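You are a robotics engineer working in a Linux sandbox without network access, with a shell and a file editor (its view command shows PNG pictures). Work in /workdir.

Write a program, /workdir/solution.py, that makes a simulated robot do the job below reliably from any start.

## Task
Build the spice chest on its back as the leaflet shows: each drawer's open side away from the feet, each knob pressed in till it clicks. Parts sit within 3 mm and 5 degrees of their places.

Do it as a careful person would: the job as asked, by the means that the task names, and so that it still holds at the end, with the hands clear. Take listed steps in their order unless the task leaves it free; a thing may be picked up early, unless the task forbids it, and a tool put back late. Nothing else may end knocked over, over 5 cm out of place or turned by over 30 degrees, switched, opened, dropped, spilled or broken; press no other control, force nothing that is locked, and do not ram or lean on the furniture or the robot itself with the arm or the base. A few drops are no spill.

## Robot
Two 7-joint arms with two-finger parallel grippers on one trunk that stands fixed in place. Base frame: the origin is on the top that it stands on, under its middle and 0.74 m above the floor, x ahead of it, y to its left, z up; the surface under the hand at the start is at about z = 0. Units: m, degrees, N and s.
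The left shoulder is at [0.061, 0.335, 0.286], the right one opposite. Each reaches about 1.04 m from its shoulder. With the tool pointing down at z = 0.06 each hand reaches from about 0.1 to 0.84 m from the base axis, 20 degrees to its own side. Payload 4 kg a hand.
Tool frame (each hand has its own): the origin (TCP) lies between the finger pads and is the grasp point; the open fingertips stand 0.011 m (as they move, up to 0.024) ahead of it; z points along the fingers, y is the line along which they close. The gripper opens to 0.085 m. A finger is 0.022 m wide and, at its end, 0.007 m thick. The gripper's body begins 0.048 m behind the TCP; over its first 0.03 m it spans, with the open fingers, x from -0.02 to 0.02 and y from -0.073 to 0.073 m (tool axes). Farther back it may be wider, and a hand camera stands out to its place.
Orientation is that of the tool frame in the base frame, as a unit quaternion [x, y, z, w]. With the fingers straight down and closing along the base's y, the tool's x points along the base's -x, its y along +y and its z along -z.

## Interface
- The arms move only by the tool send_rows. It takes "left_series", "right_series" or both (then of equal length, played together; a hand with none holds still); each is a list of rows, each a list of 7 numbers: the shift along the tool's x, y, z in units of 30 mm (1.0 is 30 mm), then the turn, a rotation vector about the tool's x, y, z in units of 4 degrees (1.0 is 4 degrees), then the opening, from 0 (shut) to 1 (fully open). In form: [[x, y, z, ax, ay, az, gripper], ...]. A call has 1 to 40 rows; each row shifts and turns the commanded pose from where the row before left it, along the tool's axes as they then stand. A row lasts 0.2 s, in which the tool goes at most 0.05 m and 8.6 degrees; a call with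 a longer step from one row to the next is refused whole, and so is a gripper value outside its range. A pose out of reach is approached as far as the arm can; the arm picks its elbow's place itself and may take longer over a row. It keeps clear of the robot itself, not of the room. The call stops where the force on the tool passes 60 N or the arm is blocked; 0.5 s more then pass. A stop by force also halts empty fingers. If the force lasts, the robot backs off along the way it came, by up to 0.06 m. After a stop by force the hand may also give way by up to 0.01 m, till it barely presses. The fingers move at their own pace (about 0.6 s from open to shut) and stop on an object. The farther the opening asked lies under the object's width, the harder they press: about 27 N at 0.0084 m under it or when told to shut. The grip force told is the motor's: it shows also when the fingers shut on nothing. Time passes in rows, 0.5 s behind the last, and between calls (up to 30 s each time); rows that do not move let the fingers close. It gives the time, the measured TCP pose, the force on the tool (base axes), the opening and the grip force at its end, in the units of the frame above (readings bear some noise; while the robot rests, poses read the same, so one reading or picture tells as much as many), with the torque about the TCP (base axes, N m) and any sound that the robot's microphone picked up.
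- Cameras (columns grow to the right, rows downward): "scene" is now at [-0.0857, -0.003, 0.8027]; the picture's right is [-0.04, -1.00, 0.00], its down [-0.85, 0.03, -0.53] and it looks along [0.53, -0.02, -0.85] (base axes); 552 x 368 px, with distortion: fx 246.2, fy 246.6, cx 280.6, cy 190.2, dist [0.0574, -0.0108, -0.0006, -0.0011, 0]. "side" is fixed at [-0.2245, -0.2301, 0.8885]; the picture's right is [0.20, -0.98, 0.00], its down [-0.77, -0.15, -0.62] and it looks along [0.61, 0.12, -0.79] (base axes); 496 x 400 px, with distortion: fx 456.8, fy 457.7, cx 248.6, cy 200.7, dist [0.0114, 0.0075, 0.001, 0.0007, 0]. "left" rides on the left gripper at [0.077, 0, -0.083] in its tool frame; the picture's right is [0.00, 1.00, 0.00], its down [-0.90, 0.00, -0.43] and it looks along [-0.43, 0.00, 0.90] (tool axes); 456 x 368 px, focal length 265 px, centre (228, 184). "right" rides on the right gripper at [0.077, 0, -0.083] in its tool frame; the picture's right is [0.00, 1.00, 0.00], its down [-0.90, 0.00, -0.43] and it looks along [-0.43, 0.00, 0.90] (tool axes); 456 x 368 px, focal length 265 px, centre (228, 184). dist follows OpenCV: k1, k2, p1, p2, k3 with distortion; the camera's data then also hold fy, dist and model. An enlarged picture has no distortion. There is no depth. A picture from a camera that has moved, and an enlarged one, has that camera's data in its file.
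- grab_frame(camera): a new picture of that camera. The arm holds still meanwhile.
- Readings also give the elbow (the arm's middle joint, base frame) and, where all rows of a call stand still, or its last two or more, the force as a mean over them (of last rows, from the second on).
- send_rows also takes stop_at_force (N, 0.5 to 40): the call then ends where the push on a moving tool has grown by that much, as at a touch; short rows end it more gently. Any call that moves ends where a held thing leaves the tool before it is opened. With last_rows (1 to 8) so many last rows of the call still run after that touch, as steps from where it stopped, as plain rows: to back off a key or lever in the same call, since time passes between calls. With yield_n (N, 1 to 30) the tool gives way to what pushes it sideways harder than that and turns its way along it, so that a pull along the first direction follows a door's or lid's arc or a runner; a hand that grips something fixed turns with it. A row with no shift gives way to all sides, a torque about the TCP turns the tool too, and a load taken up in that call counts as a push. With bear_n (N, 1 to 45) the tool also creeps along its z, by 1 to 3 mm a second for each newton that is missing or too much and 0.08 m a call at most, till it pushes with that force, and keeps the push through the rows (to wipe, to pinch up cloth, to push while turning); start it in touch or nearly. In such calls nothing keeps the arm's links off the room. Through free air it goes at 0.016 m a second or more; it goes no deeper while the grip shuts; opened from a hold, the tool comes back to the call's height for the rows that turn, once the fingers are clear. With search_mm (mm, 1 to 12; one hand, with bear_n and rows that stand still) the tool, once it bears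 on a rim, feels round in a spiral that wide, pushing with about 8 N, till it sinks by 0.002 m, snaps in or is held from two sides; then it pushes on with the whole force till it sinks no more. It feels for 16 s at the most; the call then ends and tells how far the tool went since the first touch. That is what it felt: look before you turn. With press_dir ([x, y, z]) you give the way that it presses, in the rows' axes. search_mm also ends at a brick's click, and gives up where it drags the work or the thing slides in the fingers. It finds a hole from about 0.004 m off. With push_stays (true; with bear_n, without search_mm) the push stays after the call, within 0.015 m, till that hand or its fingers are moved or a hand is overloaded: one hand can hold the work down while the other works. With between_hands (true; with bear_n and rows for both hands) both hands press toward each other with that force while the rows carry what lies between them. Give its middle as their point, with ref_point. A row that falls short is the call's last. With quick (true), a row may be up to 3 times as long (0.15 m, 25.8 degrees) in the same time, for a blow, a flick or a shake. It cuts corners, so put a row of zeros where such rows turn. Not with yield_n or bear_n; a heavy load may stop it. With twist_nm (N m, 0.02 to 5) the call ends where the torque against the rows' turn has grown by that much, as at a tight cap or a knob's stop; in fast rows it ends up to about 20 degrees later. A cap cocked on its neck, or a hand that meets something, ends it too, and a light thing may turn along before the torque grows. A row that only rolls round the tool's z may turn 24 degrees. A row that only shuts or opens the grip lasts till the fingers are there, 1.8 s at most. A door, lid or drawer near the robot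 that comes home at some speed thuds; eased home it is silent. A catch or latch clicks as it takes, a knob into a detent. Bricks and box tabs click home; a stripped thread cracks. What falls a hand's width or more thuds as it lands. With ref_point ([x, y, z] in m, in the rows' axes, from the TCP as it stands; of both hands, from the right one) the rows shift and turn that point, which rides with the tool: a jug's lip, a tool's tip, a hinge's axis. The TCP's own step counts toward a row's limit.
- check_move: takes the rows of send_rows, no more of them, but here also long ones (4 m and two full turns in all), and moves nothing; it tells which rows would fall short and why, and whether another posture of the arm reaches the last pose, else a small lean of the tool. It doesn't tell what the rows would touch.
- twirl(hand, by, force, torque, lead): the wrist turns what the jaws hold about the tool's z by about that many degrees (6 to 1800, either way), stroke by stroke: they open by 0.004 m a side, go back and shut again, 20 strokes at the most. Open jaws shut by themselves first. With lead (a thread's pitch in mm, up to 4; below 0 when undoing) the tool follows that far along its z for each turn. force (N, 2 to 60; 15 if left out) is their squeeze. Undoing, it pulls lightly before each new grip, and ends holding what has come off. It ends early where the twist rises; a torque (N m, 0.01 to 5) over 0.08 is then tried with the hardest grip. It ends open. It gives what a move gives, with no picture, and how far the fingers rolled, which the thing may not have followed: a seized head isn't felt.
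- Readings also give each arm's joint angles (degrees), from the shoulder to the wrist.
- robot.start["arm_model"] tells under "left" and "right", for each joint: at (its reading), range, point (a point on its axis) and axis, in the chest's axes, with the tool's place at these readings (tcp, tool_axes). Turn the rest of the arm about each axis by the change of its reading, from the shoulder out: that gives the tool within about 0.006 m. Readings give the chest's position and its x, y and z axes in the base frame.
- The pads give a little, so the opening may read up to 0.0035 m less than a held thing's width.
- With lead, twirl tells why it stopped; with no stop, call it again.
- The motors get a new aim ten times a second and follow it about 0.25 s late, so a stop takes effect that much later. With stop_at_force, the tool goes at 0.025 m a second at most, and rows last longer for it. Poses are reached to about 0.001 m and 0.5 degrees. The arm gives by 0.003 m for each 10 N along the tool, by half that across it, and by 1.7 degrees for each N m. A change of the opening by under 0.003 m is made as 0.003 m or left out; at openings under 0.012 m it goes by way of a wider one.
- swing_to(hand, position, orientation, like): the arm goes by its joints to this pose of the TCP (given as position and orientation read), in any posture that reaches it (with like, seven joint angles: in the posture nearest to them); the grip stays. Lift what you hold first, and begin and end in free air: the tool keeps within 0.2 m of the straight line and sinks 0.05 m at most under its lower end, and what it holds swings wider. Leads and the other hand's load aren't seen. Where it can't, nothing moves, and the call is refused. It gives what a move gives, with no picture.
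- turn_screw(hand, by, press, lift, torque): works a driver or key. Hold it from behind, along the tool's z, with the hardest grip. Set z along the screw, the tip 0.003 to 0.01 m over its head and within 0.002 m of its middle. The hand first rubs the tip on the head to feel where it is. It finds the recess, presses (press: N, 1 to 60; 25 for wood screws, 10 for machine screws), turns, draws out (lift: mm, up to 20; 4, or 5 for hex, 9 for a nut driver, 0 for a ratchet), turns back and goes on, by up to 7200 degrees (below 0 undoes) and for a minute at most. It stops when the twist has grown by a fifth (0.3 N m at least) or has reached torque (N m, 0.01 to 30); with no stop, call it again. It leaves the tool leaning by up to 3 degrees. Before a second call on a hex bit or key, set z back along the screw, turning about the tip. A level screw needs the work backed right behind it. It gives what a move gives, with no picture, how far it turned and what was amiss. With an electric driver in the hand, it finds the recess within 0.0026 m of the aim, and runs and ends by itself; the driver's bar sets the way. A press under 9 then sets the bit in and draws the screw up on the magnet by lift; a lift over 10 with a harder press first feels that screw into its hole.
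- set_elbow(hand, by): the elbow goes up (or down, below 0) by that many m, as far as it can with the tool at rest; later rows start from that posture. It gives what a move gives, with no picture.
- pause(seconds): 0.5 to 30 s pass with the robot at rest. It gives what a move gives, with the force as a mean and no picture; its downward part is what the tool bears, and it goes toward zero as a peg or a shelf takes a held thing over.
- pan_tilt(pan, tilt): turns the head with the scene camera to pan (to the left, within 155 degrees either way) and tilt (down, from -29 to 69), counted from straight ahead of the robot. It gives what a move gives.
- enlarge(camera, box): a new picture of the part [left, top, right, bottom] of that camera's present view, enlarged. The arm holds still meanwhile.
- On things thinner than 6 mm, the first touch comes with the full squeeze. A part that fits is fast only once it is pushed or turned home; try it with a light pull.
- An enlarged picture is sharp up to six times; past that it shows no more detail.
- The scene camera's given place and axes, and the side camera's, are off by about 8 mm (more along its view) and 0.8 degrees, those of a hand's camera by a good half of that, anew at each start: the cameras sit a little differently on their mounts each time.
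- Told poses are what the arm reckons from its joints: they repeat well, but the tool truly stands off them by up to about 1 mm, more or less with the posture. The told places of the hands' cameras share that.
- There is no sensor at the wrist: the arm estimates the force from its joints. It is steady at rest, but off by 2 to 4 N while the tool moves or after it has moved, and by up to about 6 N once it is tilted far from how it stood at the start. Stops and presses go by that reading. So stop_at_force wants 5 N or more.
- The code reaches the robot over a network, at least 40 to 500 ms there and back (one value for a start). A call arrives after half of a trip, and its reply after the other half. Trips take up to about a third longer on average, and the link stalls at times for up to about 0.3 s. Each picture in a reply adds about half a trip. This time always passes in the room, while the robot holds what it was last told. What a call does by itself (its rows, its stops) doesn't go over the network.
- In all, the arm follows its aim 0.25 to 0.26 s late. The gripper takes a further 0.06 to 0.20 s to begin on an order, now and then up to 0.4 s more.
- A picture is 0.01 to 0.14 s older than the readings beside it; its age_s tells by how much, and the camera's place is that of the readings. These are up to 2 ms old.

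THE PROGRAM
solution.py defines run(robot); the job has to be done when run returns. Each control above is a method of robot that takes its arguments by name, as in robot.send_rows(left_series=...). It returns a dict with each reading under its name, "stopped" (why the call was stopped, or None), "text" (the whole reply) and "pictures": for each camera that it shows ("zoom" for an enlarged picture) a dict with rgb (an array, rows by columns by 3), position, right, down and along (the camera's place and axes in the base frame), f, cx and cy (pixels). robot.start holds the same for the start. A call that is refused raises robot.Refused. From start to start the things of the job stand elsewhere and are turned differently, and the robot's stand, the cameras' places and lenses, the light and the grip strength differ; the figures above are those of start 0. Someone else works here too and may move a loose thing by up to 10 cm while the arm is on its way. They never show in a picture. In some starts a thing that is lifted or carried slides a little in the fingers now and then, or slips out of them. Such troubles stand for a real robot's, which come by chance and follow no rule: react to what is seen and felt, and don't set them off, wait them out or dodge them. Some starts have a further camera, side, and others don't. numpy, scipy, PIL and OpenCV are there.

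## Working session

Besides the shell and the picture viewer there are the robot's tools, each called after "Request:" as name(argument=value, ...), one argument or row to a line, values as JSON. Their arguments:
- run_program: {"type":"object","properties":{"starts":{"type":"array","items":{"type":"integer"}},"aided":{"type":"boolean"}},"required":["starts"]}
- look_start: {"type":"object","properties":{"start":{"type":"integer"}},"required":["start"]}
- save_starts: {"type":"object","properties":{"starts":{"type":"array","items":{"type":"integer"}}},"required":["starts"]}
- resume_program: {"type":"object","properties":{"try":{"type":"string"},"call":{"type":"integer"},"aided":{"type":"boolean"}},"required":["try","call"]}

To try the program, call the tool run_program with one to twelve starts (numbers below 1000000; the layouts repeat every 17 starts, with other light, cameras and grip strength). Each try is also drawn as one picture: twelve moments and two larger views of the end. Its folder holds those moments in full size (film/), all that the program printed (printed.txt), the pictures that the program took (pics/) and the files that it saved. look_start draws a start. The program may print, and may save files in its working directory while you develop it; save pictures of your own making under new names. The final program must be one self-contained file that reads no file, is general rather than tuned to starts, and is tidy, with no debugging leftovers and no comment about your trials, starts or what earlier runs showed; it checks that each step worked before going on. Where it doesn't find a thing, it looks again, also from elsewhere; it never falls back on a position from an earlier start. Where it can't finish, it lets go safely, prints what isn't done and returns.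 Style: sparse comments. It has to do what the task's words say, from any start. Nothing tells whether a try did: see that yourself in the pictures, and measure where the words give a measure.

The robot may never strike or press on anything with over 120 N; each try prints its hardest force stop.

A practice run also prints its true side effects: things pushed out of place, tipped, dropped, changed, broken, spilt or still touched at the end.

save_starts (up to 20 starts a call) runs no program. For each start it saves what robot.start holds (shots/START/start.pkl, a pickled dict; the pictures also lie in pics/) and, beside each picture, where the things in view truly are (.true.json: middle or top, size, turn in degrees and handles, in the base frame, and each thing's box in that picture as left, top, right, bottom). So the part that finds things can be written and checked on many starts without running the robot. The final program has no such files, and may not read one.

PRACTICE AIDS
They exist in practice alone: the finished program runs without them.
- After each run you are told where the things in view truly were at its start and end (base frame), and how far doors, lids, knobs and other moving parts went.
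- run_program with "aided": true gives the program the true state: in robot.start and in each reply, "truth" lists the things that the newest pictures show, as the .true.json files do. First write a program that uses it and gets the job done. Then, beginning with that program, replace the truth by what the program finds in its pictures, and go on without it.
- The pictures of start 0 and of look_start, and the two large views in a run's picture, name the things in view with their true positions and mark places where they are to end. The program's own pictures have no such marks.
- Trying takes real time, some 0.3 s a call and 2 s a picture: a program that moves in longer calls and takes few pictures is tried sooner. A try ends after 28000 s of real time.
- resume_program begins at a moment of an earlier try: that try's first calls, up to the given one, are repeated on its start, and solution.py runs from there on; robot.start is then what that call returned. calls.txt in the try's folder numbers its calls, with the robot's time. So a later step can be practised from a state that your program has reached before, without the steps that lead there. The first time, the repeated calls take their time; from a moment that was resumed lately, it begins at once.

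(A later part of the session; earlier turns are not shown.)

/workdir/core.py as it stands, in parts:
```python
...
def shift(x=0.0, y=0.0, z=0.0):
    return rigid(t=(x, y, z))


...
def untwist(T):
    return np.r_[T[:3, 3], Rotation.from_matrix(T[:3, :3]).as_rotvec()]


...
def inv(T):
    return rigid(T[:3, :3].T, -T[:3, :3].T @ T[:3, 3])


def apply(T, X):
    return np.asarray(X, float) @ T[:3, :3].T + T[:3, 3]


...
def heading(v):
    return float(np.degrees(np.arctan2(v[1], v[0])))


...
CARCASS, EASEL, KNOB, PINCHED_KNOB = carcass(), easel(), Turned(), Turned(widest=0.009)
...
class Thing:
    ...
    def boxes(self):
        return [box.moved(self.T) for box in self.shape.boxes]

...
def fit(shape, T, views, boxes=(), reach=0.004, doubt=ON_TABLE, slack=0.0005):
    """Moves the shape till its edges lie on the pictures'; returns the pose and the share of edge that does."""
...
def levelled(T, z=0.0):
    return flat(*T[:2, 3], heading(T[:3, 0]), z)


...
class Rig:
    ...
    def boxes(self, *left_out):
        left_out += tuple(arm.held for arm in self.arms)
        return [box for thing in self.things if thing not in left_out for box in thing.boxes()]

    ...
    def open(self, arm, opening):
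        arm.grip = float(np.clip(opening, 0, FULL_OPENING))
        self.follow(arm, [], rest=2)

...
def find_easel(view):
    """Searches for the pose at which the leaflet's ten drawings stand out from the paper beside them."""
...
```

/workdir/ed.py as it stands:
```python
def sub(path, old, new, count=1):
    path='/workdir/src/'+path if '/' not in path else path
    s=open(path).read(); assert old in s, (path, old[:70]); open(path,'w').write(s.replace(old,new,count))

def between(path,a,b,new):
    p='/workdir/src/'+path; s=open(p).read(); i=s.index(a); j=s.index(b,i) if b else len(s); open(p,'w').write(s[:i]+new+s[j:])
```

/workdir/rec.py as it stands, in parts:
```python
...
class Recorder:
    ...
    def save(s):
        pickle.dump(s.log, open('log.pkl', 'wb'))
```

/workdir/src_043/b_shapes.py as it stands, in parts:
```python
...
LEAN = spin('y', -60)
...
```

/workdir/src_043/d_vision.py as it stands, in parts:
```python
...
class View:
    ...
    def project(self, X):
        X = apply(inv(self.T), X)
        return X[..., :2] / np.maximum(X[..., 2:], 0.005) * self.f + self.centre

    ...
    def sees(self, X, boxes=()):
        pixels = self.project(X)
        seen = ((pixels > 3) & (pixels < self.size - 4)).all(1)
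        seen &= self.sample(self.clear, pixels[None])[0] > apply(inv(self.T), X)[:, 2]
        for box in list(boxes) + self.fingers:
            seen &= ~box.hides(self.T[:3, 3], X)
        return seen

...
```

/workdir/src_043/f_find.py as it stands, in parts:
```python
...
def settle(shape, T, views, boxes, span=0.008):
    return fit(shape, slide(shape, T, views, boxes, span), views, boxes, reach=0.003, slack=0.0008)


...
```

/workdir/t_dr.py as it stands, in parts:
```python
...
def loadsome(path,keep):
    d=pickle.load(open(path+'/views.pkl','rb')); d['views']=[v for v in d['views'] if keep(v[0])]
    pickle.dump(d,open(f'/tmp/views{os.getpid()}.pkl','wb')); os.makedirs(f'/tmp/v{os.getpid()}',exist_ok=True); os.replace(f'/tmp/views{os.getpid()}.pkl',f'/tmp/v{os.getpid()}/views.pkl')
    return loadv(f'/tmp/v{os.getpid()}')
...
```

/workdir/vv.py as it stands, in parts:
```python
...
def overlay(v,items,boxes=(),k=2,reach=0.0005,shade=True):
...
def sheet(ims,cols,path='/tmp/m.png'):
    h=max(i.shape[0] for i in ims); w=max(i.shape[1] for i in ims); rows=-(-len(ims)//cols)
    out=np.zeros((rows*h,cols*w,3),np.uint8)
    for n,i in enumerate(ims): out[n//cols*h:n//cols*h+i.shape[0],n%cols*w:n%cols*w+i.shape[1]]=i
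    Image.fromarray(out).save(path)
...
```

View /tmp/m.png

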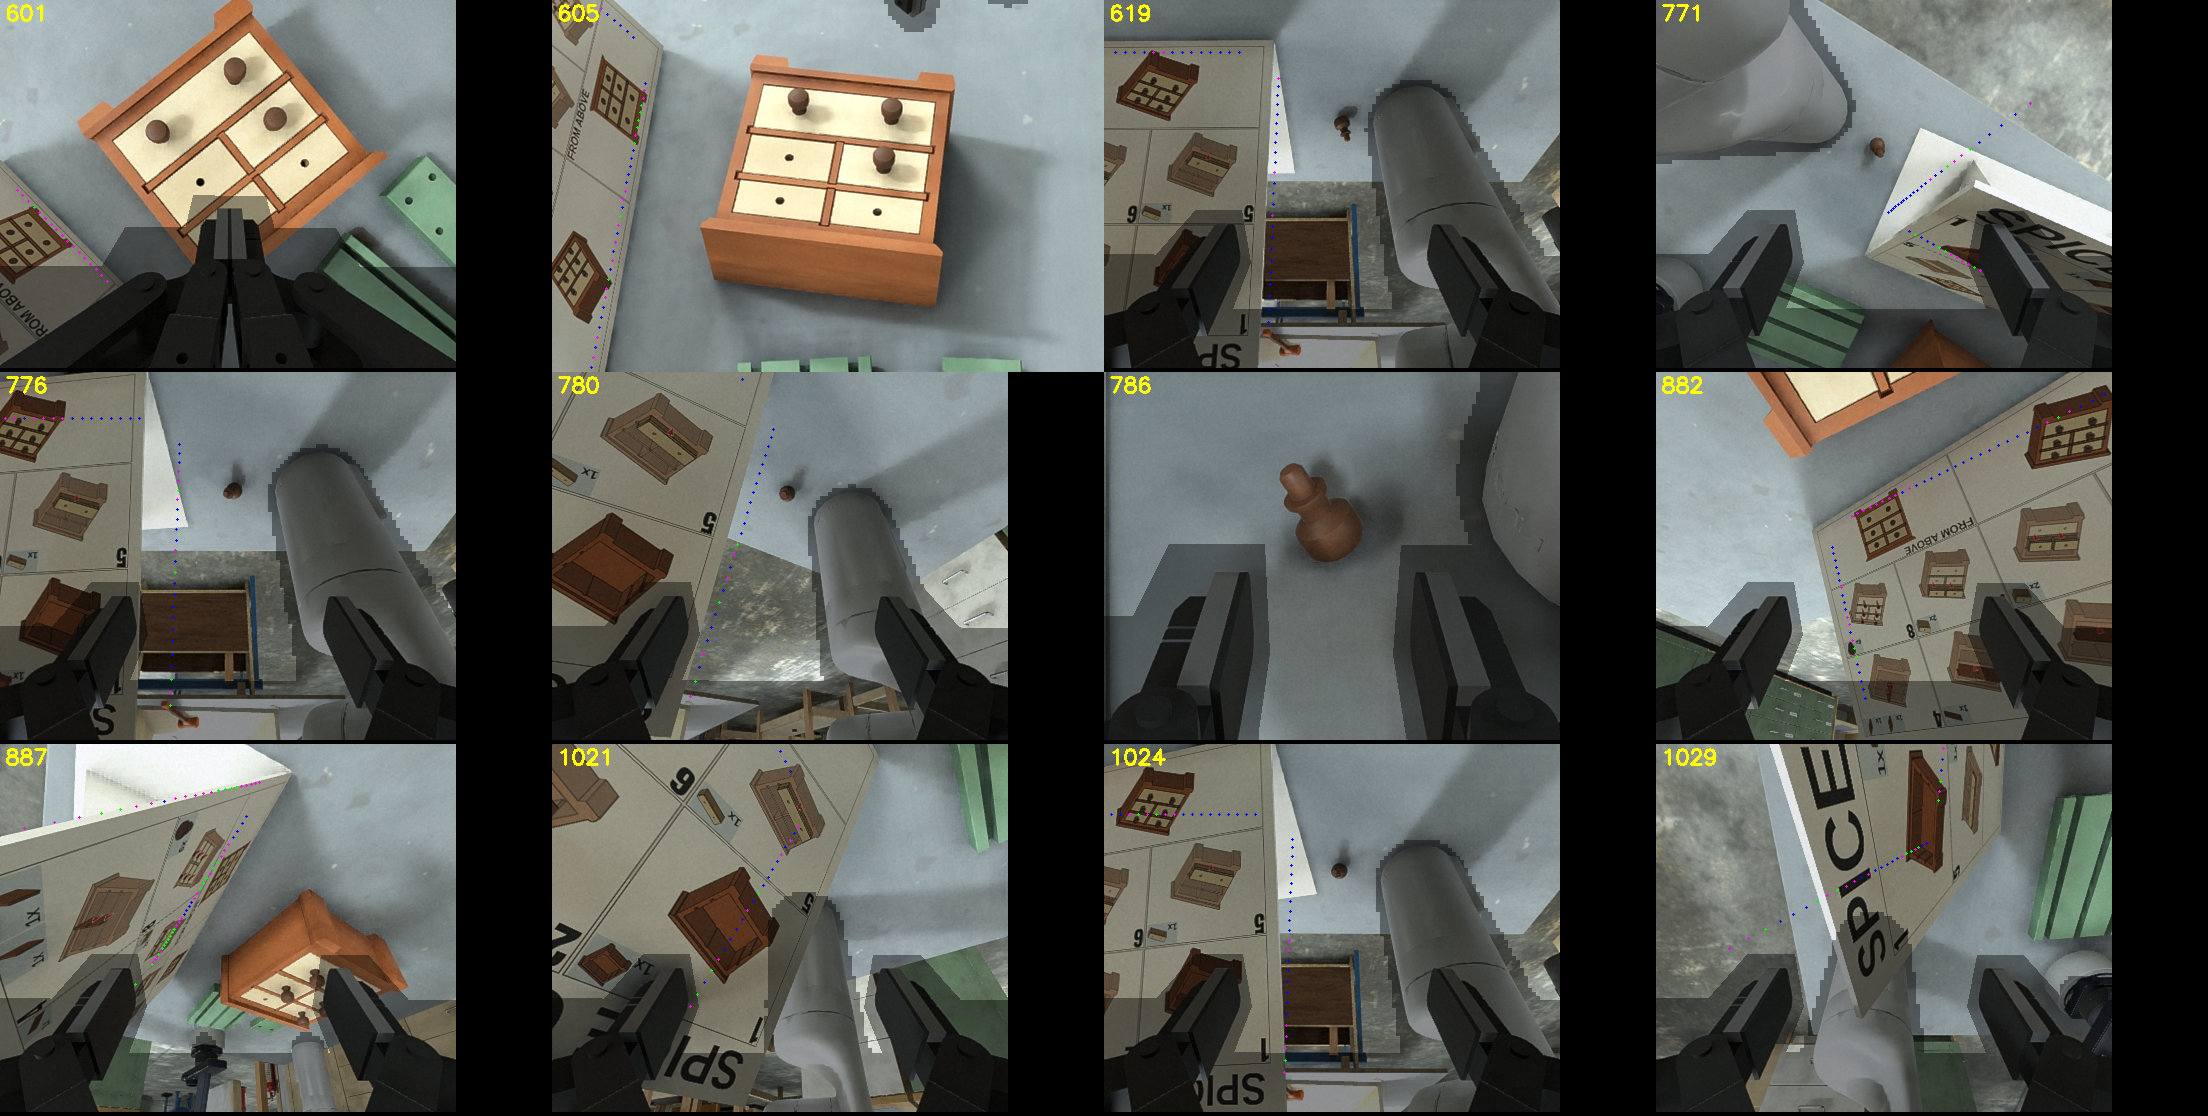

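```bash
cd /workdir && grep -n "def find_easel" -A32 src/f_find.py; grep -n "^def fit" -A42 src/d_vision.py; grep -n "^def settle" -A10 src/*.py; python3 - <<'E'
from PIL import Image
a=[Image.open(f).convert('RGB').crop((120,70,420,340)).resize((600,540),Image.LANCZOS) for f in ('runs/041_start68/pics/000_scene.png','runs/043_start500004/pics/000_scene.png','runs/045_start500004/pics/849_scene.png')]
W=Image.new('RGB',(1800,540)); [W.paste(x,(600*i,0)) for i,x in enumerate(a)]; W.save('/tmp/m.png')
E
```

```text
40:def find_easel(view):
41-    """Searches for the pose at which the leaflet's ten drawings stand out from the paper beside them."""
42-    drawings = list(itertools.product((0.128, 0.218), (-0.15, -0.05, 0.05, 0.15))) + [(0.046, -0.1), (0.046, 0.1)]
43-    probes = apply(LEAN, [(x, y + aside, 0) for aside in (0, -0.05, 0.05) for x, y in drawings])
44-    red, yellow, _ = view.chroma()
45-    warmth = cv2.GaussianBlur(red + yellow, (0, 0), 0.008 * view.f)
46-    spots = np.stack(np.meshgrid(np.arange(0.1, 0.9, 0.012), np.arange(-0.6, 0.7, 0.012), 0), -1).reshape(-1, 3)
47-    best = (0.0, None)
48-    for yaw in range(-120, 121, 3):
49-        pixels = view.project(spots[:, None] + apply(spin('z', yaw), probes))
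50-        on, left, right = view.sample(warmth, pixels).reshape(len(spots), 3, -1).swapaxes(0, 1)
51-        scores = np.clip((on - np.maximum(left, right)) / 0.2, -1, 1).mean(1)
52-        if scores.max() > best[0]:
53-            best = (scores.max(), flat(*spots[scores.argmax(), :2], yaw))
54-    if best[0] > 0.4:
55-        return fit(EASEL, best[1], [view], reach=0.008, doubt=(0.006, 0.006, 0.003, 0.005, 0.005, 0.02))[0]
56-
57-
58-def settle(shape, T, views, boxes, span=0.008):
59-    return fit(shape, slide(shape, T, views, boxes, span), views, boxes, reach=0.003, slack=0.0008)
60-
61-
62-def apart(things, least):
63-    """The things, best first, without those that lie on a better one."""
64-    kept = []
65-    for thing in things:
66-        if all(other.shape.bounds.moved(other.T).distance(thing.middle) > least for other in kept):
67-            kept.append(thing)
68-    return kept
69-
70-
71-def find_holes(view, boxes, plan):
72-    """Dark spots in cream faces at the height of a standing drawer: rows of x, y and how dark."""
207:def fit(shape, T, views, boxes=(), reach=0.004, doubt=ON_TABLE, slack=0.0005):
208-    """Moves the shape till its edges lie on the pictures'; returns the pose and the share of edge that does."""
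209-    prior = T
210-    for factor in (1, 1, 0.7, 0.45, 0.3, 0.2, 0.1):
211-        seen = [(view, observe(shape, T, view, boxes, max(reach * factor, 1.5 * slack))) for view in views]
212-        seen = [(view, found) for view, found in seen if found]
213-        pairs = [(view, found) for view, found in seen if found[3].sum() > 3]
214-        if not pairs:
215-            return T, 0.0
216-        T, errors = adjust(T, prior, pairs, doubt)
217-    near = [abs(e) < max(0.8, slack * view.f / norm(view.T[:3, 3] - T[:3, 3])) for e, (view, _) in zip(errors, pairs)]
218-    return T, np.concatenate(near).sum() / max(sum(len(found[0]) for _, found in seen), 25)
219-
220-
221-def levelled(T, z=0.0):
222-    return flat(*T[:2, 3], heading(T[:3, 0]), z)
223-
224-
225-class Plan:
226-    """A grid over the top on which the views vote for what stands where."""
227-
228-    def __init__(self, area=AREA, cell=0.003):
229-        self.cell = cell
230-        self.xy = np.stack(np.meshgrid(np.arange(area[0], area[2], cell), np.arange(area[1], area[3], cell)), -1)
231-
232-    def votes(self, views, colour, heights, boxes=(), grow=0.003):
233-        """1 where all views show the colour at all the heights, down to -1; 0 where nothing is seen."""
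234-        yes, seen = 0, 0
235-        for view in views:
236-            mask = view.mask(boxes, grow)
237-            signs = (np.where(view.colour(colour), 1, -1) * mask.astype(int)).astype(np.float32)
238-            layers = np.array([view.sample(signs, view.project(np.dstack([self.xy, np.full(self.xy.shape[:2], z)])))
239-                               for z in heights])
240-            against, weight = (layers < -0.5).any(0), (abs(layers) > 0.5).mean(0)
241-            seen = seen + np.where(against, 1, weight)
242-            yes = yes + weight * ~against
243-        agreed = np.clip((yes / np.maximum(seen, 1e-6) - 0.6) / 0.3, -1, 1)
244-        return (agreed * np.minimum(seen, 1)).astype(np.float32)
245-
246-    def matches(self, votes, a, b, least, ring=0.009, turn=3.0):
247-        """Rectangles of half sizes a and b that are filled and stand free: (score, pose), best first."""
248-        n = int(np.hypot(a + ring, b + ring) / self.cell) + 1
249-        rows, columns = np.nonzero(votes > 0.3)
src/f_find.py:58:def settle(shape, T, views, boxes, span=0.008):
src/f_find.py-59-    return fit(shape, slide(shape, T, views, boxes, span), views, boxes, reach=0.003, slack=0.0008)
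src/f_find.py-60-
src/f_find.py-61-
src/f_find.py-62-def apart(things, least):
src/f_find.py-63-    """The things, best first, without those that lie on a better one."""
src/f_find.py-64-    kept = []
src/f_find.py-65-    for thing in things:
src/f_find.py-66-        if all(other.shape.bounds.moved(other.T).distance(thing.middle) > least for other in kept):
src/f_find.py-67-            kept.append(thing)
src/f_find.py-68-    return kept
```

View /tmp/m.png

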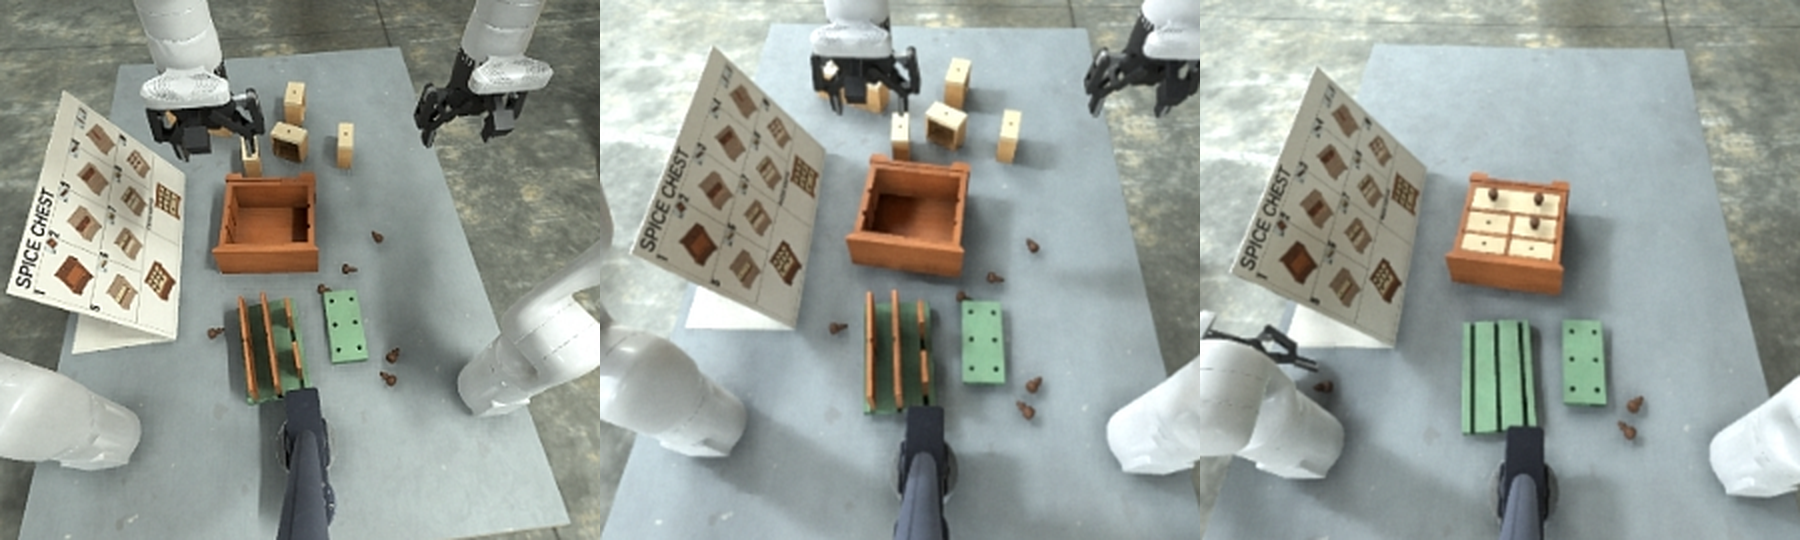

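```bash
cd /workdir && cat > t_easel.py <<'E'
from t_dr import *
ims=[]
for f in sorted(glob.glob('runs/041_*')):
    d,cams,V=loadsome(f,lambda n: n<75)
    E_=d['things'][0][1]; C=d['things'][1][1]
    X=apply(E_,EASEL.points)
    T,sh=fit(EASEL,E_,V,reach=0.004,doubt=(0.01,0.01,0.001,0.005,0.005,0.03),slack=0.001)
    T2=find_easel(V[0])
    print(f[-7:],(E_[:3,3]*1000).round(),round(heading(E_[:3,0]),1),'share',round(sh,2),'scene', (T2[:3,3]*1000).round(),round(heading(T2[:3,0]),1))
    ims.append(overlay(V[0],[(EASEL,E_)],k=2,reach=0.003,shade=False)[140:700,200:700])
sheet(ims,5)
E
python3 t_easel.py; python3 -c "
from PIL import Image
i=Image.open('/tmp/m.png'); i.resize((i.width*3//4,i.height*3//4),Image.LANCZOS).save('/tmp/m.png')"
```

```text
start64 [529. 194.   2.] 0.4 share 0.83 scene [529. 194.   2.] 0.7
start65 [534. 230.   2.] -0.6 share 0.75 scene [534. 230.   2.] -0.5
start66 [540. 226.   3.] -0.0 share 0.8 scene [542. 225.   3.] -0.2
start67 [536. 248.  -0.] -2.9 share 0.39 scene [509. 249.   2.] -3.1
start68 [426. 251.  -0.] 90.4 share 0.34 scene [429. 233.  -0.] 91.2
start69 [591. 184.   0.] 94.9 share 0.38 scene [596. 175.   1.] 95.8
start70 [524. 243.   2.] -1.0 share 0.76 scene [525. 243.   1.] -0.9
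start72 [516. 295.   1.] 4.8 share 0.79 scene [518. 295.   1.] 5.1
start77 [582. 191.   0.] 94.3 share 0.43 scene [582. 184.  -0.] 92.5
start79 [577. 167.  -0.] 91.5 share 0.39 scene [596. 192.  -1.] 90.6
```

View /tmp/m.png

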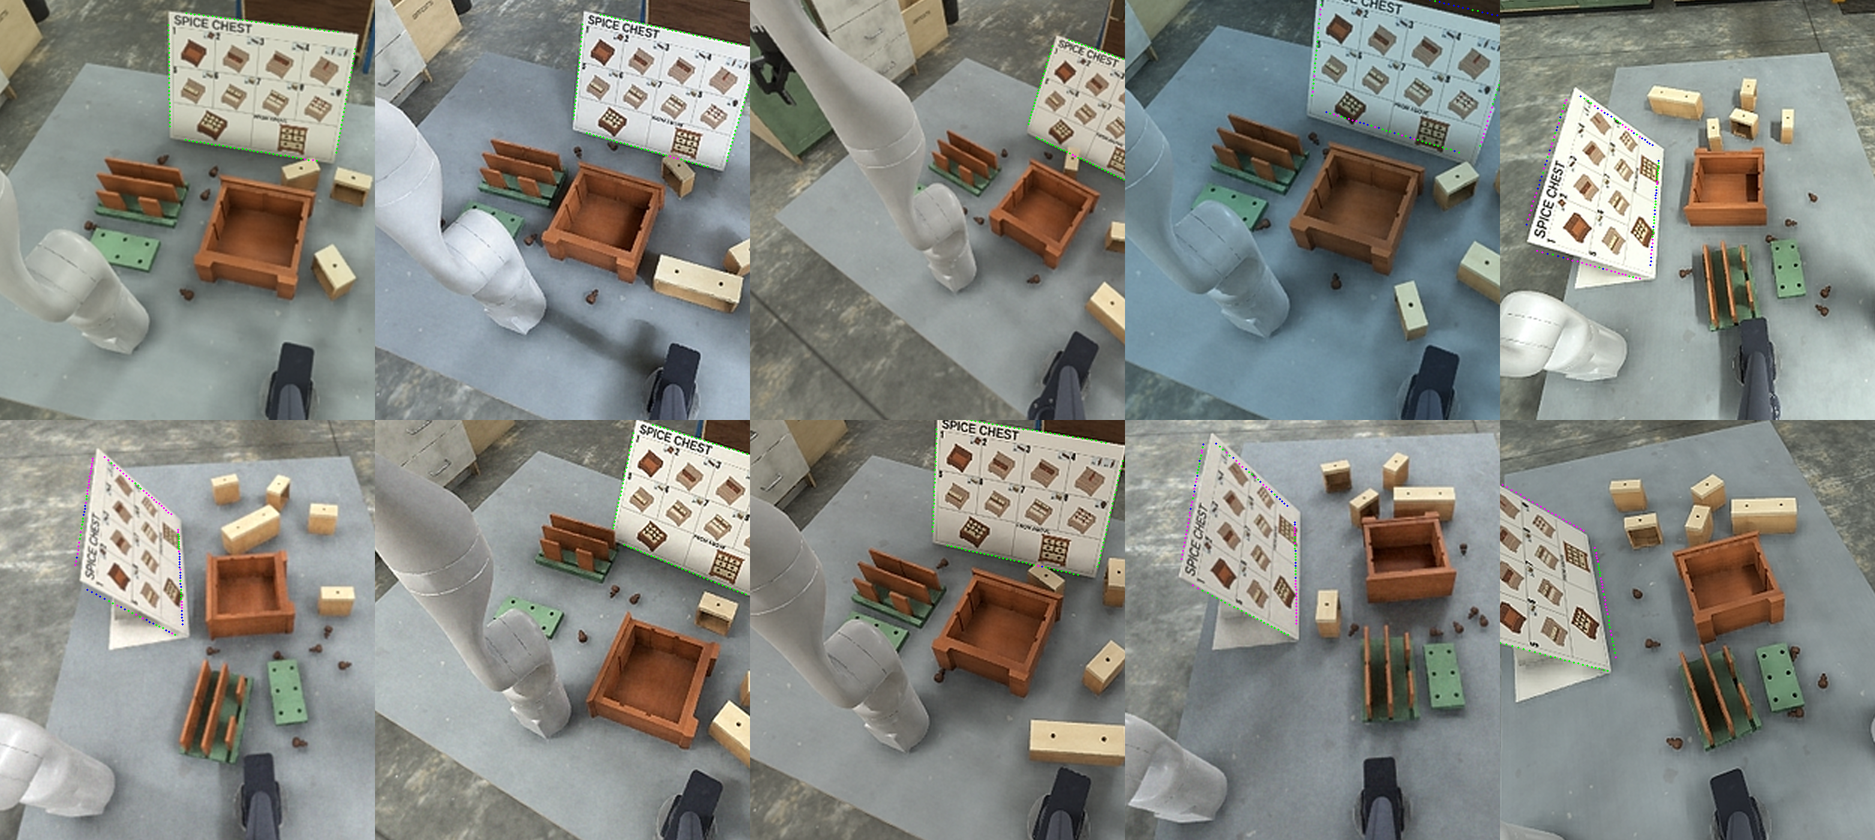

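```bash
cd /workdir && grep -n "^def sharpest" -B1 -A34 src/d_vision.py; grep -n "^def slide" -A10 src/*.py; grep -n "^def observe" -A36 src/d_vision.py; grep -n "^LEAN" src/*.py; cat tail_final.py
```

```text
153-
154:def sharpest(shape, poses, views, boxes, blur, above=-1.0):
155-    """The pose with most contrast across the shape's edges; the middle one of the poses tells which edges show."""
156-    T = poses[len(poses) // 2]
157-    score = -1e-4 * norm(poses[:, :3, 3] - T[:3, 3], axis=1)
158-    for view in views:
159-        points, tangents = shape.edges(apply(inv(T), view.T[:3, 3]))
160-        usable = view.sees(apply(T, points), boxes) & (points[:, 2] > above)
161-        if usable.sum() > 4:
162-            X, reach = points[usable], max(1.2, blur * view.f / norm(view.T[:3, 3] - T[:3, 3]))
163-            for some in np.array_split(np.arange(len(poses)), len(poses) // 500 + 1):
164-                pixels, ahead = (view.project(apply_each(poses[some], Y)) for Y in (X, X + 1e-4 * tangents[usable]))
165-                across = unit(ahead - pixels)[..., ::-1] * (-reach, reach)
166-                left, right = (view.sample(view.image, np.clip(pixels + side, 0, view.size - 1))
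167-                               for side in (across, -across))
168-                score[some] += np.sqrt(np.minimum(norm(left - right, axis=2), 50)).sum(1)
169-    return poses[score.argmax()]
170-
171-
172-def slide(shape, T, views, boxes=(), span=0.012, turn=4.0):
173-    """The best of the poses that are shifted over the top by up to span, and turned by up to so many degrees."""
174-    steps, base = np.linspace(-span, span, 2 * int(np.clip(span / 0.0015, 4, 8)) + 1), levelled(T, T[2, 3])
175-    shifts = np.array([shift(x, y) for x in steps for y in steps])
176-    turns = np.array([spin('z', yaw) for yaw in np.linspace(-turn, turn, 5)])
177-    poses = base @ (shifts[:, None] @ turns).reshape(-1, 4, 4) @ inv(base) @ T
178-    return sharpest(shape, poses, views, boxes, 0.8 * (steps[1] - steps[0]))
179-
180-
181-def adjust(T, prior, pairs, doubt, cameras=(), rounds=3, noise=0.4):
182-    """Robust least squares on paired edges, for the pose and for the mounts of the given cameras."""
183-    weights = 1 / np.concatenate([doubt] + [camera.doubt for camera in cameras]) ** 2
184-    for _ in range(rounds):
185-        errors, rows = [], []
186-        for view, (points, targets, normals, found) in pairs:
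187-            points, targets, normals = points[found], targets[found], normals[found]
188-            relative = inv(view.T) @ T
src/d_vision.py:172:def slide(shape, T, views, boxes=(), span=0.012, turn=4.0):
src/d_vision.py-173-    """The best of the poses that are shifted over the top by up to span, and turned by up to so many degrees."""
src/d_vision.py-174-    steps, base = np.linspace(-span, span, 2 * int(np.clip(span / 0.0015, 4, 8)) + 1), levelled(T, T[2, 3])
src/d_vision.py-175-    shifts = np.array([shift(x, y) for x in steps for y in steps])
src/d_vision.py-176-    turns = np.array([spin('z', yaw) for yaw in np.linspace(-turn, turn, 5)])
src/d_vision.py-177-    poses = base @ (shifts[:, None] @ turns).reshape(-1, 4, 4) @ inv(base) @ T
src/d_vision.py-178-    return sharpest(shape, poses, views, boxes, 0.8 * (steps[1] - steps[0]))
src/d_vision.py-179-
src/d_vision.py-180-
src/d_vision.py-181-def adjust(T, prior, pairs, doubt, cameras=(), rounds=3, noise=0.4):
src/d_vision.py-182-    """Robust least squares on paired edges, for the pose and for the mounts of the given cameras."""
145:def observe(shape, T, view, boxes, reach):
146-    """Pairs the shape's visible edge points with edges in the picture."""
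147-    seen = outline(shape, T, view, boxes)
148-    if seen:
149-        points, pixels, normals, scale = seen
150-        offset, contrast = view.find_edges(pixels, normals, np.clip(np.ceil(reach * scale), 2, 40))
151-        return points, pixels + offset[:, None] * normals, normals, contrast > 3.5
152-
153-
154-def sharpest(shape, poses, views, boxes, blur, above=-1.0):
155-    """The pose with most contrast across the shape's edges; the middle one of the poses tells which edges show."""
156-    T = poses[len(poses) // 2]
157-    score = -1e-4 * norm(poses[:, :3, 3] - T[:3, 3], axis=1)
158-    for view in views:
159-        points, tangents = shape.edges(apply(inv(T), view.T[:3, 3]))
160-        usable = view.sees(apply(T, points), boxes) & (points[:, 2] > above)
161-        if usable.sum() > 4:
162-            X, reach = points[usable], max(1.2, blur * view.f / norm(view.T[:3, 3] - T[:3, 3]))
163-            for some in np.array_split(np.arange(len(poses)), len(poses) // 500 + 1):
164-                pixels, ahead = (view.project(apply_each(poses[some], Y)) for Y in (X, X + 1e-4 * tangents[usable]))
165-                across = unit(ahead - pixels)[..., ::-1] * (-reach, reach)
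166-                left, right = (view.sample(view.image, np.clip(pixels + side, 0, view.size - 1))
167-                               for side in (across, -across))
168-                score[some] += np.sqrt(np.minimum(norm(left - right, axis=2), 50)).sum(1)
169-    return poses[score.argmax()]
170-
171-
172-def slide(shape, T, views, boxes=(), span=0.012, turn=4.0):
173-    """The best of the poses that are shifted over the top by up to span, and turned by up to so many degrees."""
174-    steps, base = np.linspace(-span, span, 2 * int(np.clip(span / 0.0015, 4, 8)) + 1), levelled(T, T[2, 3])
175-    shifts = np.array([shift(x, y) for x in steps for y in steps])
176-    turns = np.array([spin('z', yaw) for yaw in np.linspace(-turn, turn, 5)])
177-    poses = base @ (shifts[:, None] @ turns).reshape(-1, 4, 4) @ inv(base) @ T
178-    return sharpest(shape, poses, views, boxes, 0.8 * (steps[1] - steps[0]))
179-
180-
181-def adjust(T, prior, pairs, doubt, cameras=(), rounds=3, noise=0.4):
src/b_shapes.py:11:LEAN = spin('y', -60)


def run(robot):
    builder = Builder(robot)
    try:
        builder.prepare()
        for shape, seat in STEPS:
            builder.install(shape, seat)
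    except Exception as error:
        print('Stopped:', error)
    builder.retire()
    left = [shape.name for shape, seat in STEPS if not builder.filled(shape, seat)]
    print('Not fitted: ' + ', '.join(left) if left else 'The spice chest is built.')
```

```bash
cd /workdir && cat > /tmp/e4.py <<'E'
from ed import *
sub('f_find.py', '''def apart(things, least):''', '''def trace_easel(T, views, boxes=()):
    """The best fit of the leaflet's outline from several starts, since its print has edges too."""
    starts = [levelled(T, 0.002) @ shift(x, y) for x, y in itertools.product((0, -0.024, 0.024), repeat=2)]
    return max((settle(EASEL, start, views, boxes, 0.012) for start in starts), key=lambda each: each[1])


def apart(things, least):''')
E
PYTHONPATH=. python3 /tmp/e4.py && ./build.sh tail_dev.py; cat > t_easel.py <<'E'
from t_dr import *
for f in sys.argv[1:]:
    if not os.path.exists(f+'/views.pkl'): continue
    d,cams,V=loadsome(f,lambda n: n<60)
    E_=d['things'][0][1]; C=Thing(CARCASS,d['things'][1][1])
    T2=find_easel(V[0]); t0=time.time()
    T,sh=trace_easel(T2,V[2:],C.boxes()); t1=time.time()-t0
    T3,sh3=trace_easel(T2,V[:1],C.boxes())
    e=lambda A: (untwist(inv(T)@A)[[0,1,5]]*(1000,1000,57)).round(1)
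    print(f[-7:],len(V),(T[:3,3]*1000).round(),round(heading(T[:3,0])),'share',round(sh,2),'old',e(E_),'found',e(T2),'scene only',e(T3),round(sh3,2),round(t1,1),flush=True)
E
export OPENBLAS_NUM_THREADS=1; (python3 t_easel.py runs/041_* runs/039_* > /tmp/c1.txt 2>&1 & python3 t_easel.py runs/035_* runs/028_* > /tmp/c2.txt 2>&1; wait); cat /tmp/c1.txt /tmp/c2.txt
```

```text
start64 18 [529. 205.   2.] 1 share 0.75 old [  0.3 -11.   -0.7] found [  0.2 -11.3  -0.3] scene only [  0.8 -11.4  -0. ] 0.99 3.1
start65 17 [534. 230.   2.] 0 share 0.6 old [ 0.4 -0.5 -0.6] found [ 0.8 -0.1 -0.5] scene only [ 0.5 -0.5 -0.1] 0.98 2.7
start66 17 [541. 226.   2.] 0 share 0.62 old [-1.2 -0.  -0.1] found [ 0.4 -0.5 -0.3] scene only [ 1.2 -0.4 -0.2] 0.98 2.8
start67 17 [508. 260.   2.] -3 share 0.75 old [ 28.6 -10.3  -0.2] found [  1.  -11.2  -0.4] scene only [  0.5 -12.9   0.1] 0.97 3.1
start68 18 [430. 238.   2.] 91 share 0.75 old [13.   3.8 -0.2] found [-5.   0.9  0.6] scene only [-0.1 -0.9  0.1] 1.0 3.0
start69 18 [594. 174.   2.] 96 share 0.84 old [10.8  2.1 -1. ] found [ 0.7 -2.5 -0.1] scene only [ 0.8 -1.2 -0.1] 0.99 2.9
start70 17 [524. 243.   2.] -1 share 0.82 old [ 0.4 -0.3 -0.2] found [ 0.9 -0.1  0. ] scene only [ 0.3 -0.4  0.2] 1.0 2.8
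start72 17 [516. 296.   2.] 5 share 0.63 old [ 0.9 -0.4 -0.7] found [ 2.1 -0.4 -0.3] scene only [ 1.1 -2.1  0.2] 0.98 3.0
start77 18 [577. 181.   2.] 93 share 0.76 old [10.4 -4.9  1.6] found [ 2.7 -4.8 -0.2] scene only [ 1.  -1.6 -0. ] 1.0 2.7
start79 17 [585. 180.   2.] 92 share 0.8 old [-13.7   7.9  -0.1] found [ 10.7 -11.7  -1. ] scene only [ 0.5 -0.9 -0.1] 1.0 2.3
start54 17 [534. 232.   2.] 0 share 0.64 old [ 7.   2.6 -2.5] found [ 2.5  0.9 -1.2] scene only [ 1.4  0.  -0.4] 0.88 3.0
start55 17 [568. 298.   2.] 5 share 0.57 old [ 1.5 11.3 -0.1] found [ 0.5 14.4 -1.9] scene only [-26.6   2.   -1.4] 0.77 2.7
start56 17 [519. 275.   2.] 0 share 0.78 old [12.  -9.7  0.3] found [-1.3 -9.  -1.5] scene only [ 1.  -9.7 -0.7] 0.98 2.8
start57 18 [484.  35.   2.] -1 share 0.74 old [ 0.3 -0.1 -0.2] found [1.7 0.7 0.4] scene only [-0.2 -0.3  0.2] 0.98 3.6
start58 18 [526.  12.   2.] -3 share 0.74 old [11.3  0.3  1. ] found [18.9 -2.5  0. ] scene only [ 1.3 -0.1 -0. ] 0.99 3.2
start59 18 [ 517. -186.    2.] 2 share 0.59 old [ 0.9 -0.1  0.3] found [ 4.7  5.7 -3.6] scene only [ 1.2 -0.5  0.2] 0.9 3.1
start60 17 [578. 180.   2.] 93 share 0.78 old [-0.3  1.1  0.1] found [ 11.2 -10.6  -1.2] scene only [-0.   0.1 -0.2] 0.93 2.6
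start61 17 [496. 243.   2.] -6 share 0.77 old [ 0.6  1.5 -0.4] found [-1.6 11.2 -5.1] scene only [ 0.3  1.  -0.1] 0.97 3.1
start62 21 [587. 182.   2.] 92 share 0.91 old [-0.3  0.4 -0. ] found [-0.6  1.1 -0. ] scene only [ 0.7 -0.5 -0.1] 1.0 3.3
start63 17 [486. 258.   2.] -1 share 0.77 old [  6.8 -15.7   2.7] found [  0.5 -11.3  -0.4] scene only [  1. -12.   0.] 1.0 2.6
start44 17 [496. 248.   2.] -5 share 0.73 old [ 8.6 -2.7  2.5] found [ 1.7 -0.1 -0.3] scene only [ 0.2 -0.2 -0.2] 0.99 3.2
start45 18 [590. 181.   2.] 91 share 0.77 old [-0.  16.9 -0.1] found [ 11.3 -11.5  -1.2] scene only [ 0.9 -1.1 -0.2] 1.0 2.5
start46 17 [486. 258.   2.] 0 share 0.72 old [ -0.4 -12.9  -0.6] found [  0.2 -11.8  -0.5] scene only [  0.7 -12.4  -0.1] 1.0 2.5
start47 18 [529. 205.   2.] 1 share 0.71 old [ -0.9 -10.8  -0.3] found [ -0.4 -11.7  -0.4] scene only [  0.7 -11.6  -0.2] 0.98 2.9
start48 17 [534. 242.   2.] 0 share 0.58 old [  1.  -11.5  -0.7] found [ 18.8 -11.5   0.2] scene only [  0.2 -11.3  -0.1] 0.97 2.9
start49 18 [543. 236.   2.] 0 share 0.67 old [-11.6 -22.2  -2.6] found [  4.4 -12.    0.6] scene only [  0.6 -11.3  -0.1] 0.98 3.0
start50 16 [507. 249.   2.] -3 share 0.7 old [12.9  0.8  0. ] found [ 2.1  5.8 -5.4] scene only [ 0.8 -0.4 -0.2] 0.98 2.7
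start51 17 [431. 237.   2.] 91 share 0.79 old [  0.1 -11.5  -0.1] found [-5.2  1.8  0.5] scene only [ 0.3 -0.7  0. ] 1.0 2.7
start52 18 [593. 173.   2.] 96 share 0.74 old [-0.1  0.3  0. ] found [ 0.2 -2.3 -0.1] scene only [ 0.6 -1.7 -0.1] 1.0 3.0
start53 17 [525. 240.   2.] 0 share 0.74 old [-19.9   0.3   0.9] found [-0.4  0.8 -0.3] scene only [0.3 0.4 0.1] 0.98 2.4
start32 17 [541. 235.   2.] 0 share 0.6 old [  2.4 -24.4  -0.1] found [  5.1 -10.7  -0.3] scene only [  2.2 -10.5  -0.2] 0.98 3.1
start33 17 [506. 257.   2.] -3 share 0.75 old [-0.4 -8.3 -0.2] found [ -1.1 -11.5   0.4] scene only [-0.  -9.8 -0. ] 0.96 3.2
start35 18 [593. 174.   2.] 96 share 0.63 old [-1.3  1.   0.1] found [-1.  -1.4 -0. ] scene only [-0.1 -0.9 -0. ] 1.0 3.1
start36 17 [524. 254.   2.] 1 share 0.63 old [  0.6 -12.3  -0.8] found [ -0.2 -12.5  -0.6] scene only [  0.3 -13.1  -0.1] 1.0 2.7
start37 17 [535. 233.   2.] 0 share 0.65 old [ 0.4 -0.3 -0.4] found [-5.6 -0.2 -0.5] scene only [ 0.9 -0.1 -0.1] 0.98 2.9
start38 17 [517. 295.   2.] 5 share 0.77 old [ 0.4 -0.2 -0.1] found [ 0.7 -0.3 -0.5] scene only [ 0.2 -0.6 -0.1] 0.97 3.0
start39 17 [520. 263.   2.] 0 share 0.73 old [ 0.7 -0.3 -0.5] found [-0.1 -1.  -0.1] scene only [ 0.4 -1.1 -0. ] 0.99 2.8
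```

```bash
cd /workdir && cat > t_tmp.py <<'E'
from t_dr import *
ims=[]
for f in ['runs/039_start55','runs/039_start54','runs/039_start59','runs/041_start64']:
    d,cams,V=loadsome(f,lambda n: n<60)
    C=Thing(CARCASS,d['things'][1][1]); T2=find_easel(V[0])
    out=[]
    for vs in (V[:1],V[:1]+V[2:6],V[2:6],V):
        T,sh=trace_easel(T2,vs,C.boxes()); print(f[-7:],len(vs),(T[:3,3]*1000).round(),round(heading(T[:3,0]),1),round(sh,2)); out.append(T)
    ims.append(overlay(V[0],[(EASEL,out[0])],k=3,reach=0.003,shade=False)[100:700,650:1300])
sheet(ims,4)
E
python3 t_tmp.py; python3 -c "
from PIL import Image
i=Image.open('/tmp/m.png'); i.resize((i.width*3//4,i.height*3//4),Image.LANCZOS).save('/tmp/m.png')"
```

```text
start55 1 [541. 297.   2.] 4.1 0.77
start55 5 [568. 298.   2.] 5.5 0.66
start55 4 [580. 299.   2.] 5.4 0.74
start55 17 [568. 298.   2.] 5.5 0.6
start54 1 [535. 232.   2.] -0.4 0.88
start54 5 [534. 232.   2.] 0.0 0.84
start54 4 [534. 232.   2.] 0.0 0.83
start54 17 [534. 232.   2.] -0.0 0.68
start59 1 [ 519. -187.    2.] 1.8 0.9
start59 5 [ 519. -187.    2.] 2.2 0.88
start59 4 [ 519. -187.    2.] 2.2 0.87
start59 18 [ 518. -187.    2.] 1.7 0.62
start64 1 [530. 194.   2.] 1.0 0.99
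start64 5 [529. 194.   2.] 1.1 0.91
start64 4 [529. 194.   2.] 1.1 0.87
start64 18 [529. 194.   2.] 1.0 0.78
```

View /tmp/m.png

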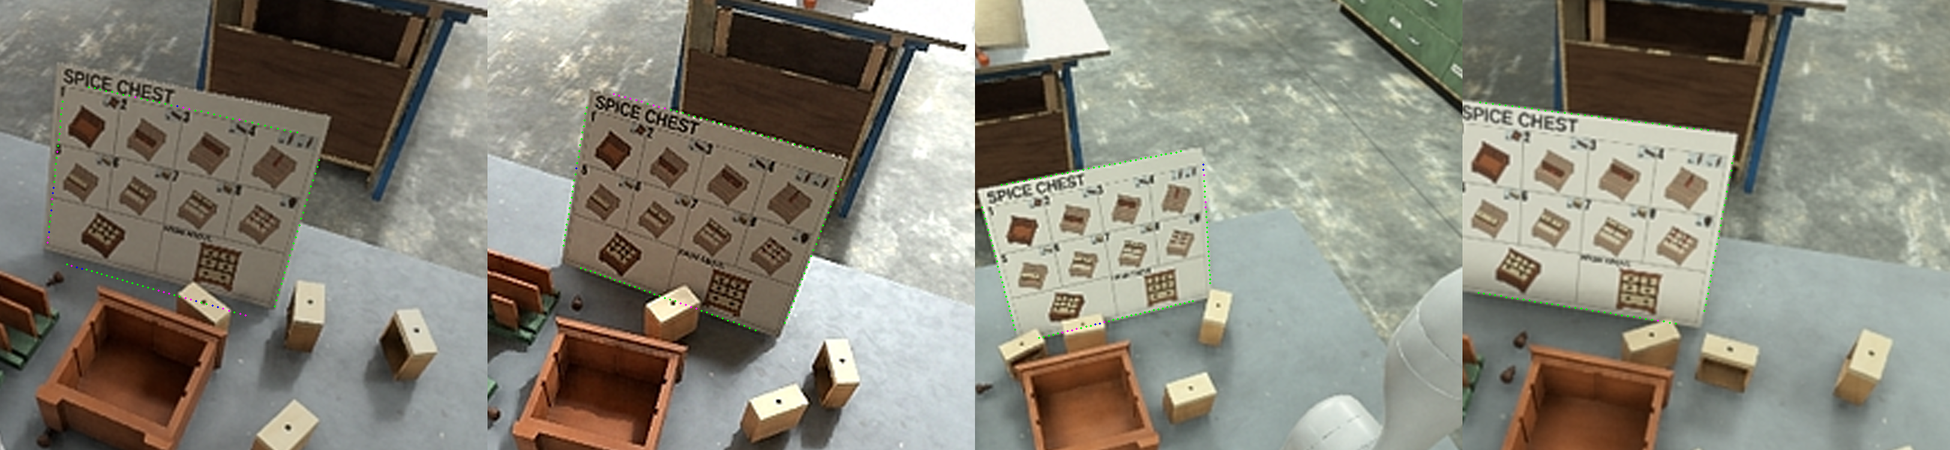

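```bash
cd /workdir && cat > t_tmp.py <<'E'
from t_dr import *
ims=[]
for f in ['runs/041_start70','runs/041_start72']:
    d,cams,V=loadsome(f,lambda n: n<60)
    C=Thing(CARCASS,d['things'][1][1]); T,sh=trace_easel(find_easel(V[0]),V[:1]+V[2:6],C.boxes()); print(sh)
    u,v=np.meshgrid(np.arange(0.23,-0.23,-0.0005),np.arange(0.32,-0.02,-0.0005))
    X=apply(T@LEAN,np.dstack([v,u,0*u]).reshape(-1,3))
    best=max(V[2:6],key=lambda w:w.sees(X[::97]).mean()*w.f)
    px=best.project(X).reshape(u.shape+(2,)).astype(np.float32)
    im=cv2.remap(best.rgb,px[...,0],px[...,1],cv2.INTER_CUBIC); ims.append(im)
    g=im.astype(float).sum(2)
    for prof,ax in ((np.median(g[120:460],axis=0),u[0]),(np.median(g[:,60:860],axis=1),v[:,0])):
        dip=np.minimum(np.roll(prof,6),np.roll(prof,-6))-prof
        print([(round(float(ax[i])*1000,1),round(dip[i])) for i in range(6,len(dip)-6) if dip[i]>12 and dip[i]==dip[i-5:i+6].max()])
sheet(ims,2)
E
python3 t_tmp.py; sed -n 14,52p src/b_shapes.py; grep -n "def find_edges" -A22 src/d_vision.py; grep -n "^def outline" -A16 src/d_vision.py
```

```text
1.0
[(212.5, 63), (206.5, 17), (201.5, 123), (149.0, 32), (100.5, 198), (48.5, 20), (40.5, 24), (-1.0, 214), (-39.0, 16), (-46.5, 28), (-55.5, 34), (-61.5, 24), (-102.5, 221), (-140.0, 24), (-144.5, 40), (-150.0, 26), (-155.5, 50), (-163.0, 48), (-202.5, 130), (-207.5, 25), (-213.0, 87)]
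[(303.0, 66), (270.5, 154), (221.5, 14), (212.5, 16), (183.0, 190), (117.0, 38), (95.0, 194), (8.0, 84), (-2.0, 39)]
0.8898550724637682
[(211.0, 52), (205.5, 19), (200.5, 110), (148.0, 28), (142.0, 20), (100.0, 172), (56.5, 22), (48.0, 23), (41.0, 42), (-1.0, 181), (-38.5, 28), (-47.0, 28), (-56.0, 12), (-102.0, 190), (-139.5, 70), (-145.5, 22), (-155.5, 28), (-163.0, 22), (-202.5, 110), (-208.0, 27), (-213.5, 51)]
[(303.0, 76), (270.5, 134), (183.0, 160), (117.5, 42), (95.0, 171), (8.0, 68), (-2.0, 31)]
def chain(*points):
    return list(zip(points[:-1], points[1:]))


def mirrored(segments):
    return segments + [tuple((-x, y, z) for x, y, z in ends) for ends in segments]


def rectangle(a, b, z):
    return chain((-a, -b, z), (a, -b, z), (a, b, z), (-a, b, z), (-a, -b, z))


def posts(a, b, low, high):
    return [((x, y, low), (x, y, high)) for x in (-a, a) for y in (-b, b)]


class Shape:
    """Solid boxes for collisions and sight lines, and sampled edges for fitting to pictures."""

    def __init__(self, name, colour, boxes, segments, step=0.003, holes=()):
        self.name, self.colour, self.boxes, self.holes = name, colour, boxes, holes
        corners = np.concatenate([box.corners() for box in boxes])
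        self.bounds = Box.between(corners.min(0), corners.max(0))
        self.half = self.bounds.half
        points, tangents = [], []
        for a, b in np.array(segments, float):
            n = max(4, int(norm(b - a) / step))
            points.append(a + np.linspace(0.1, 0.9, n)[:, None] * (b - a))
            tangents.append(np.tile(unit(b - a), (n, 1)))
        angle = np.linspace(0, 2 * np.pi, 20 if segments else 60, endpoint=False)
        ring = np.stack([np.cos(angle), np.sin(angle), 0 * angle], 1)
        for x in holes:
            points.append(ring * HOLE_RADIUS + (x, 0, DEPTH))
            tangents.append(np.cross((0, 0, 1), ring))
        self.points, self.tangents = np.concatenate(points), np.concatenate(tangents)

    def edges(self, eye):
        seen = ~np.any([box.hides(eye, self.points, -0.0012) for box in self.boxes], axis=0)
        return self.points[seen], self.tangents[seen]
118:    def find_edges(self, pixels, normals, reach):
119-        """Offsets along the normals to the best edge within reach, and that edge's contrast."""
120-        steps = np.arange(-reach - 1, reach + 1.01, 0.5)
121-        along = normals[:, ::-1] * (-1, 1)
122-        probes = pixels[:, None] + steps[:, None] * normals[:, None]
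123-        profile = sum(self.sample(self.image, np.clip(probes + side * along[:, None], 0, self.size - 1))
124-                      for side in (-1.5, 0, 1.5)) / 3
125-        slope = norm(profile[:, 2:] - profile[:, :-2], axis=2)
126-        peak = (slope[:, 1:-1] >= slope[:, 2:]) & (slope[:, 1:-1] >= slope[:, :-2])
127-        merit = peak * np.sqrt(slope[:, 1:-1]) * np.exp(-0.8 * (steps[2:-2] / reach) ** 2)
128-        best, rows = merit.argmax(1), np.arange(len(slope))
129-        a, b, c = (slope[rows, best + k] for k in range(3))
130-        return steps[best + 2] + 0.25 * (a - c) / np.minimum(a - 2 * b + c, -1e-6), b * (merit.max(1) > 0)
131-
132-
133-def outline(shape, T, view, boxes):
134-    """The shape's visible edge points, their pixels, the edges' normals there, and pixels per metre."""
135-    points, tangents = shape.edges(apply(inv(T), view.T[:3, 3]))
136-    pixels = view.project(apply(T, points))
137-    along = view.project(apply(T, points + 1e-4 * tangents)) - pixels
138-    scale = view.f / norm(view.T[:3, 3] - apply(T, shape.bounds.T[:3, 3]))
139-    if len(points):
140-        usable = view.sees(apply(T, points), boxes) & (norm(along, axis=1) > 0.25e-4 * scale)
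133:def outline(shape, T, view, boxes):
134-    """The shape's visible edge points, their pixels, the edges' normals there, and pixels per metre."""
135-    points, tangents = shape.edges(apply(inv(T), view.T[:3, 3]))
136-    pixels = view.project(apply(T, points))
137-    along = view.project(apply(T, points + 1e-4 * tangents)) - pixels
138-    scale = view.f / norm(view.T[:3, 3] - apply(T, shape.bounds.T[:3, 3]))
139-    if len(points):
140-        usable = view.sees(apply(T, points), boxes) & (norm(along, axis=1) > 0.25e-4 * scale)
141-        if usable.sum() > 4:
142-            return points[usable], pixels[usable], unit(along[usable])[:, ::-1] * (-1, 1), scale
143-
144-
145-def observe(shape, T, view, boxes, reach):
146-    """Pairs the shape's visible edge points with edges in the picture."""
147-    seen = outline(shape, T, view, boxes)
148-    if seen:
149-        points, pixels, normals, scale = seen
```

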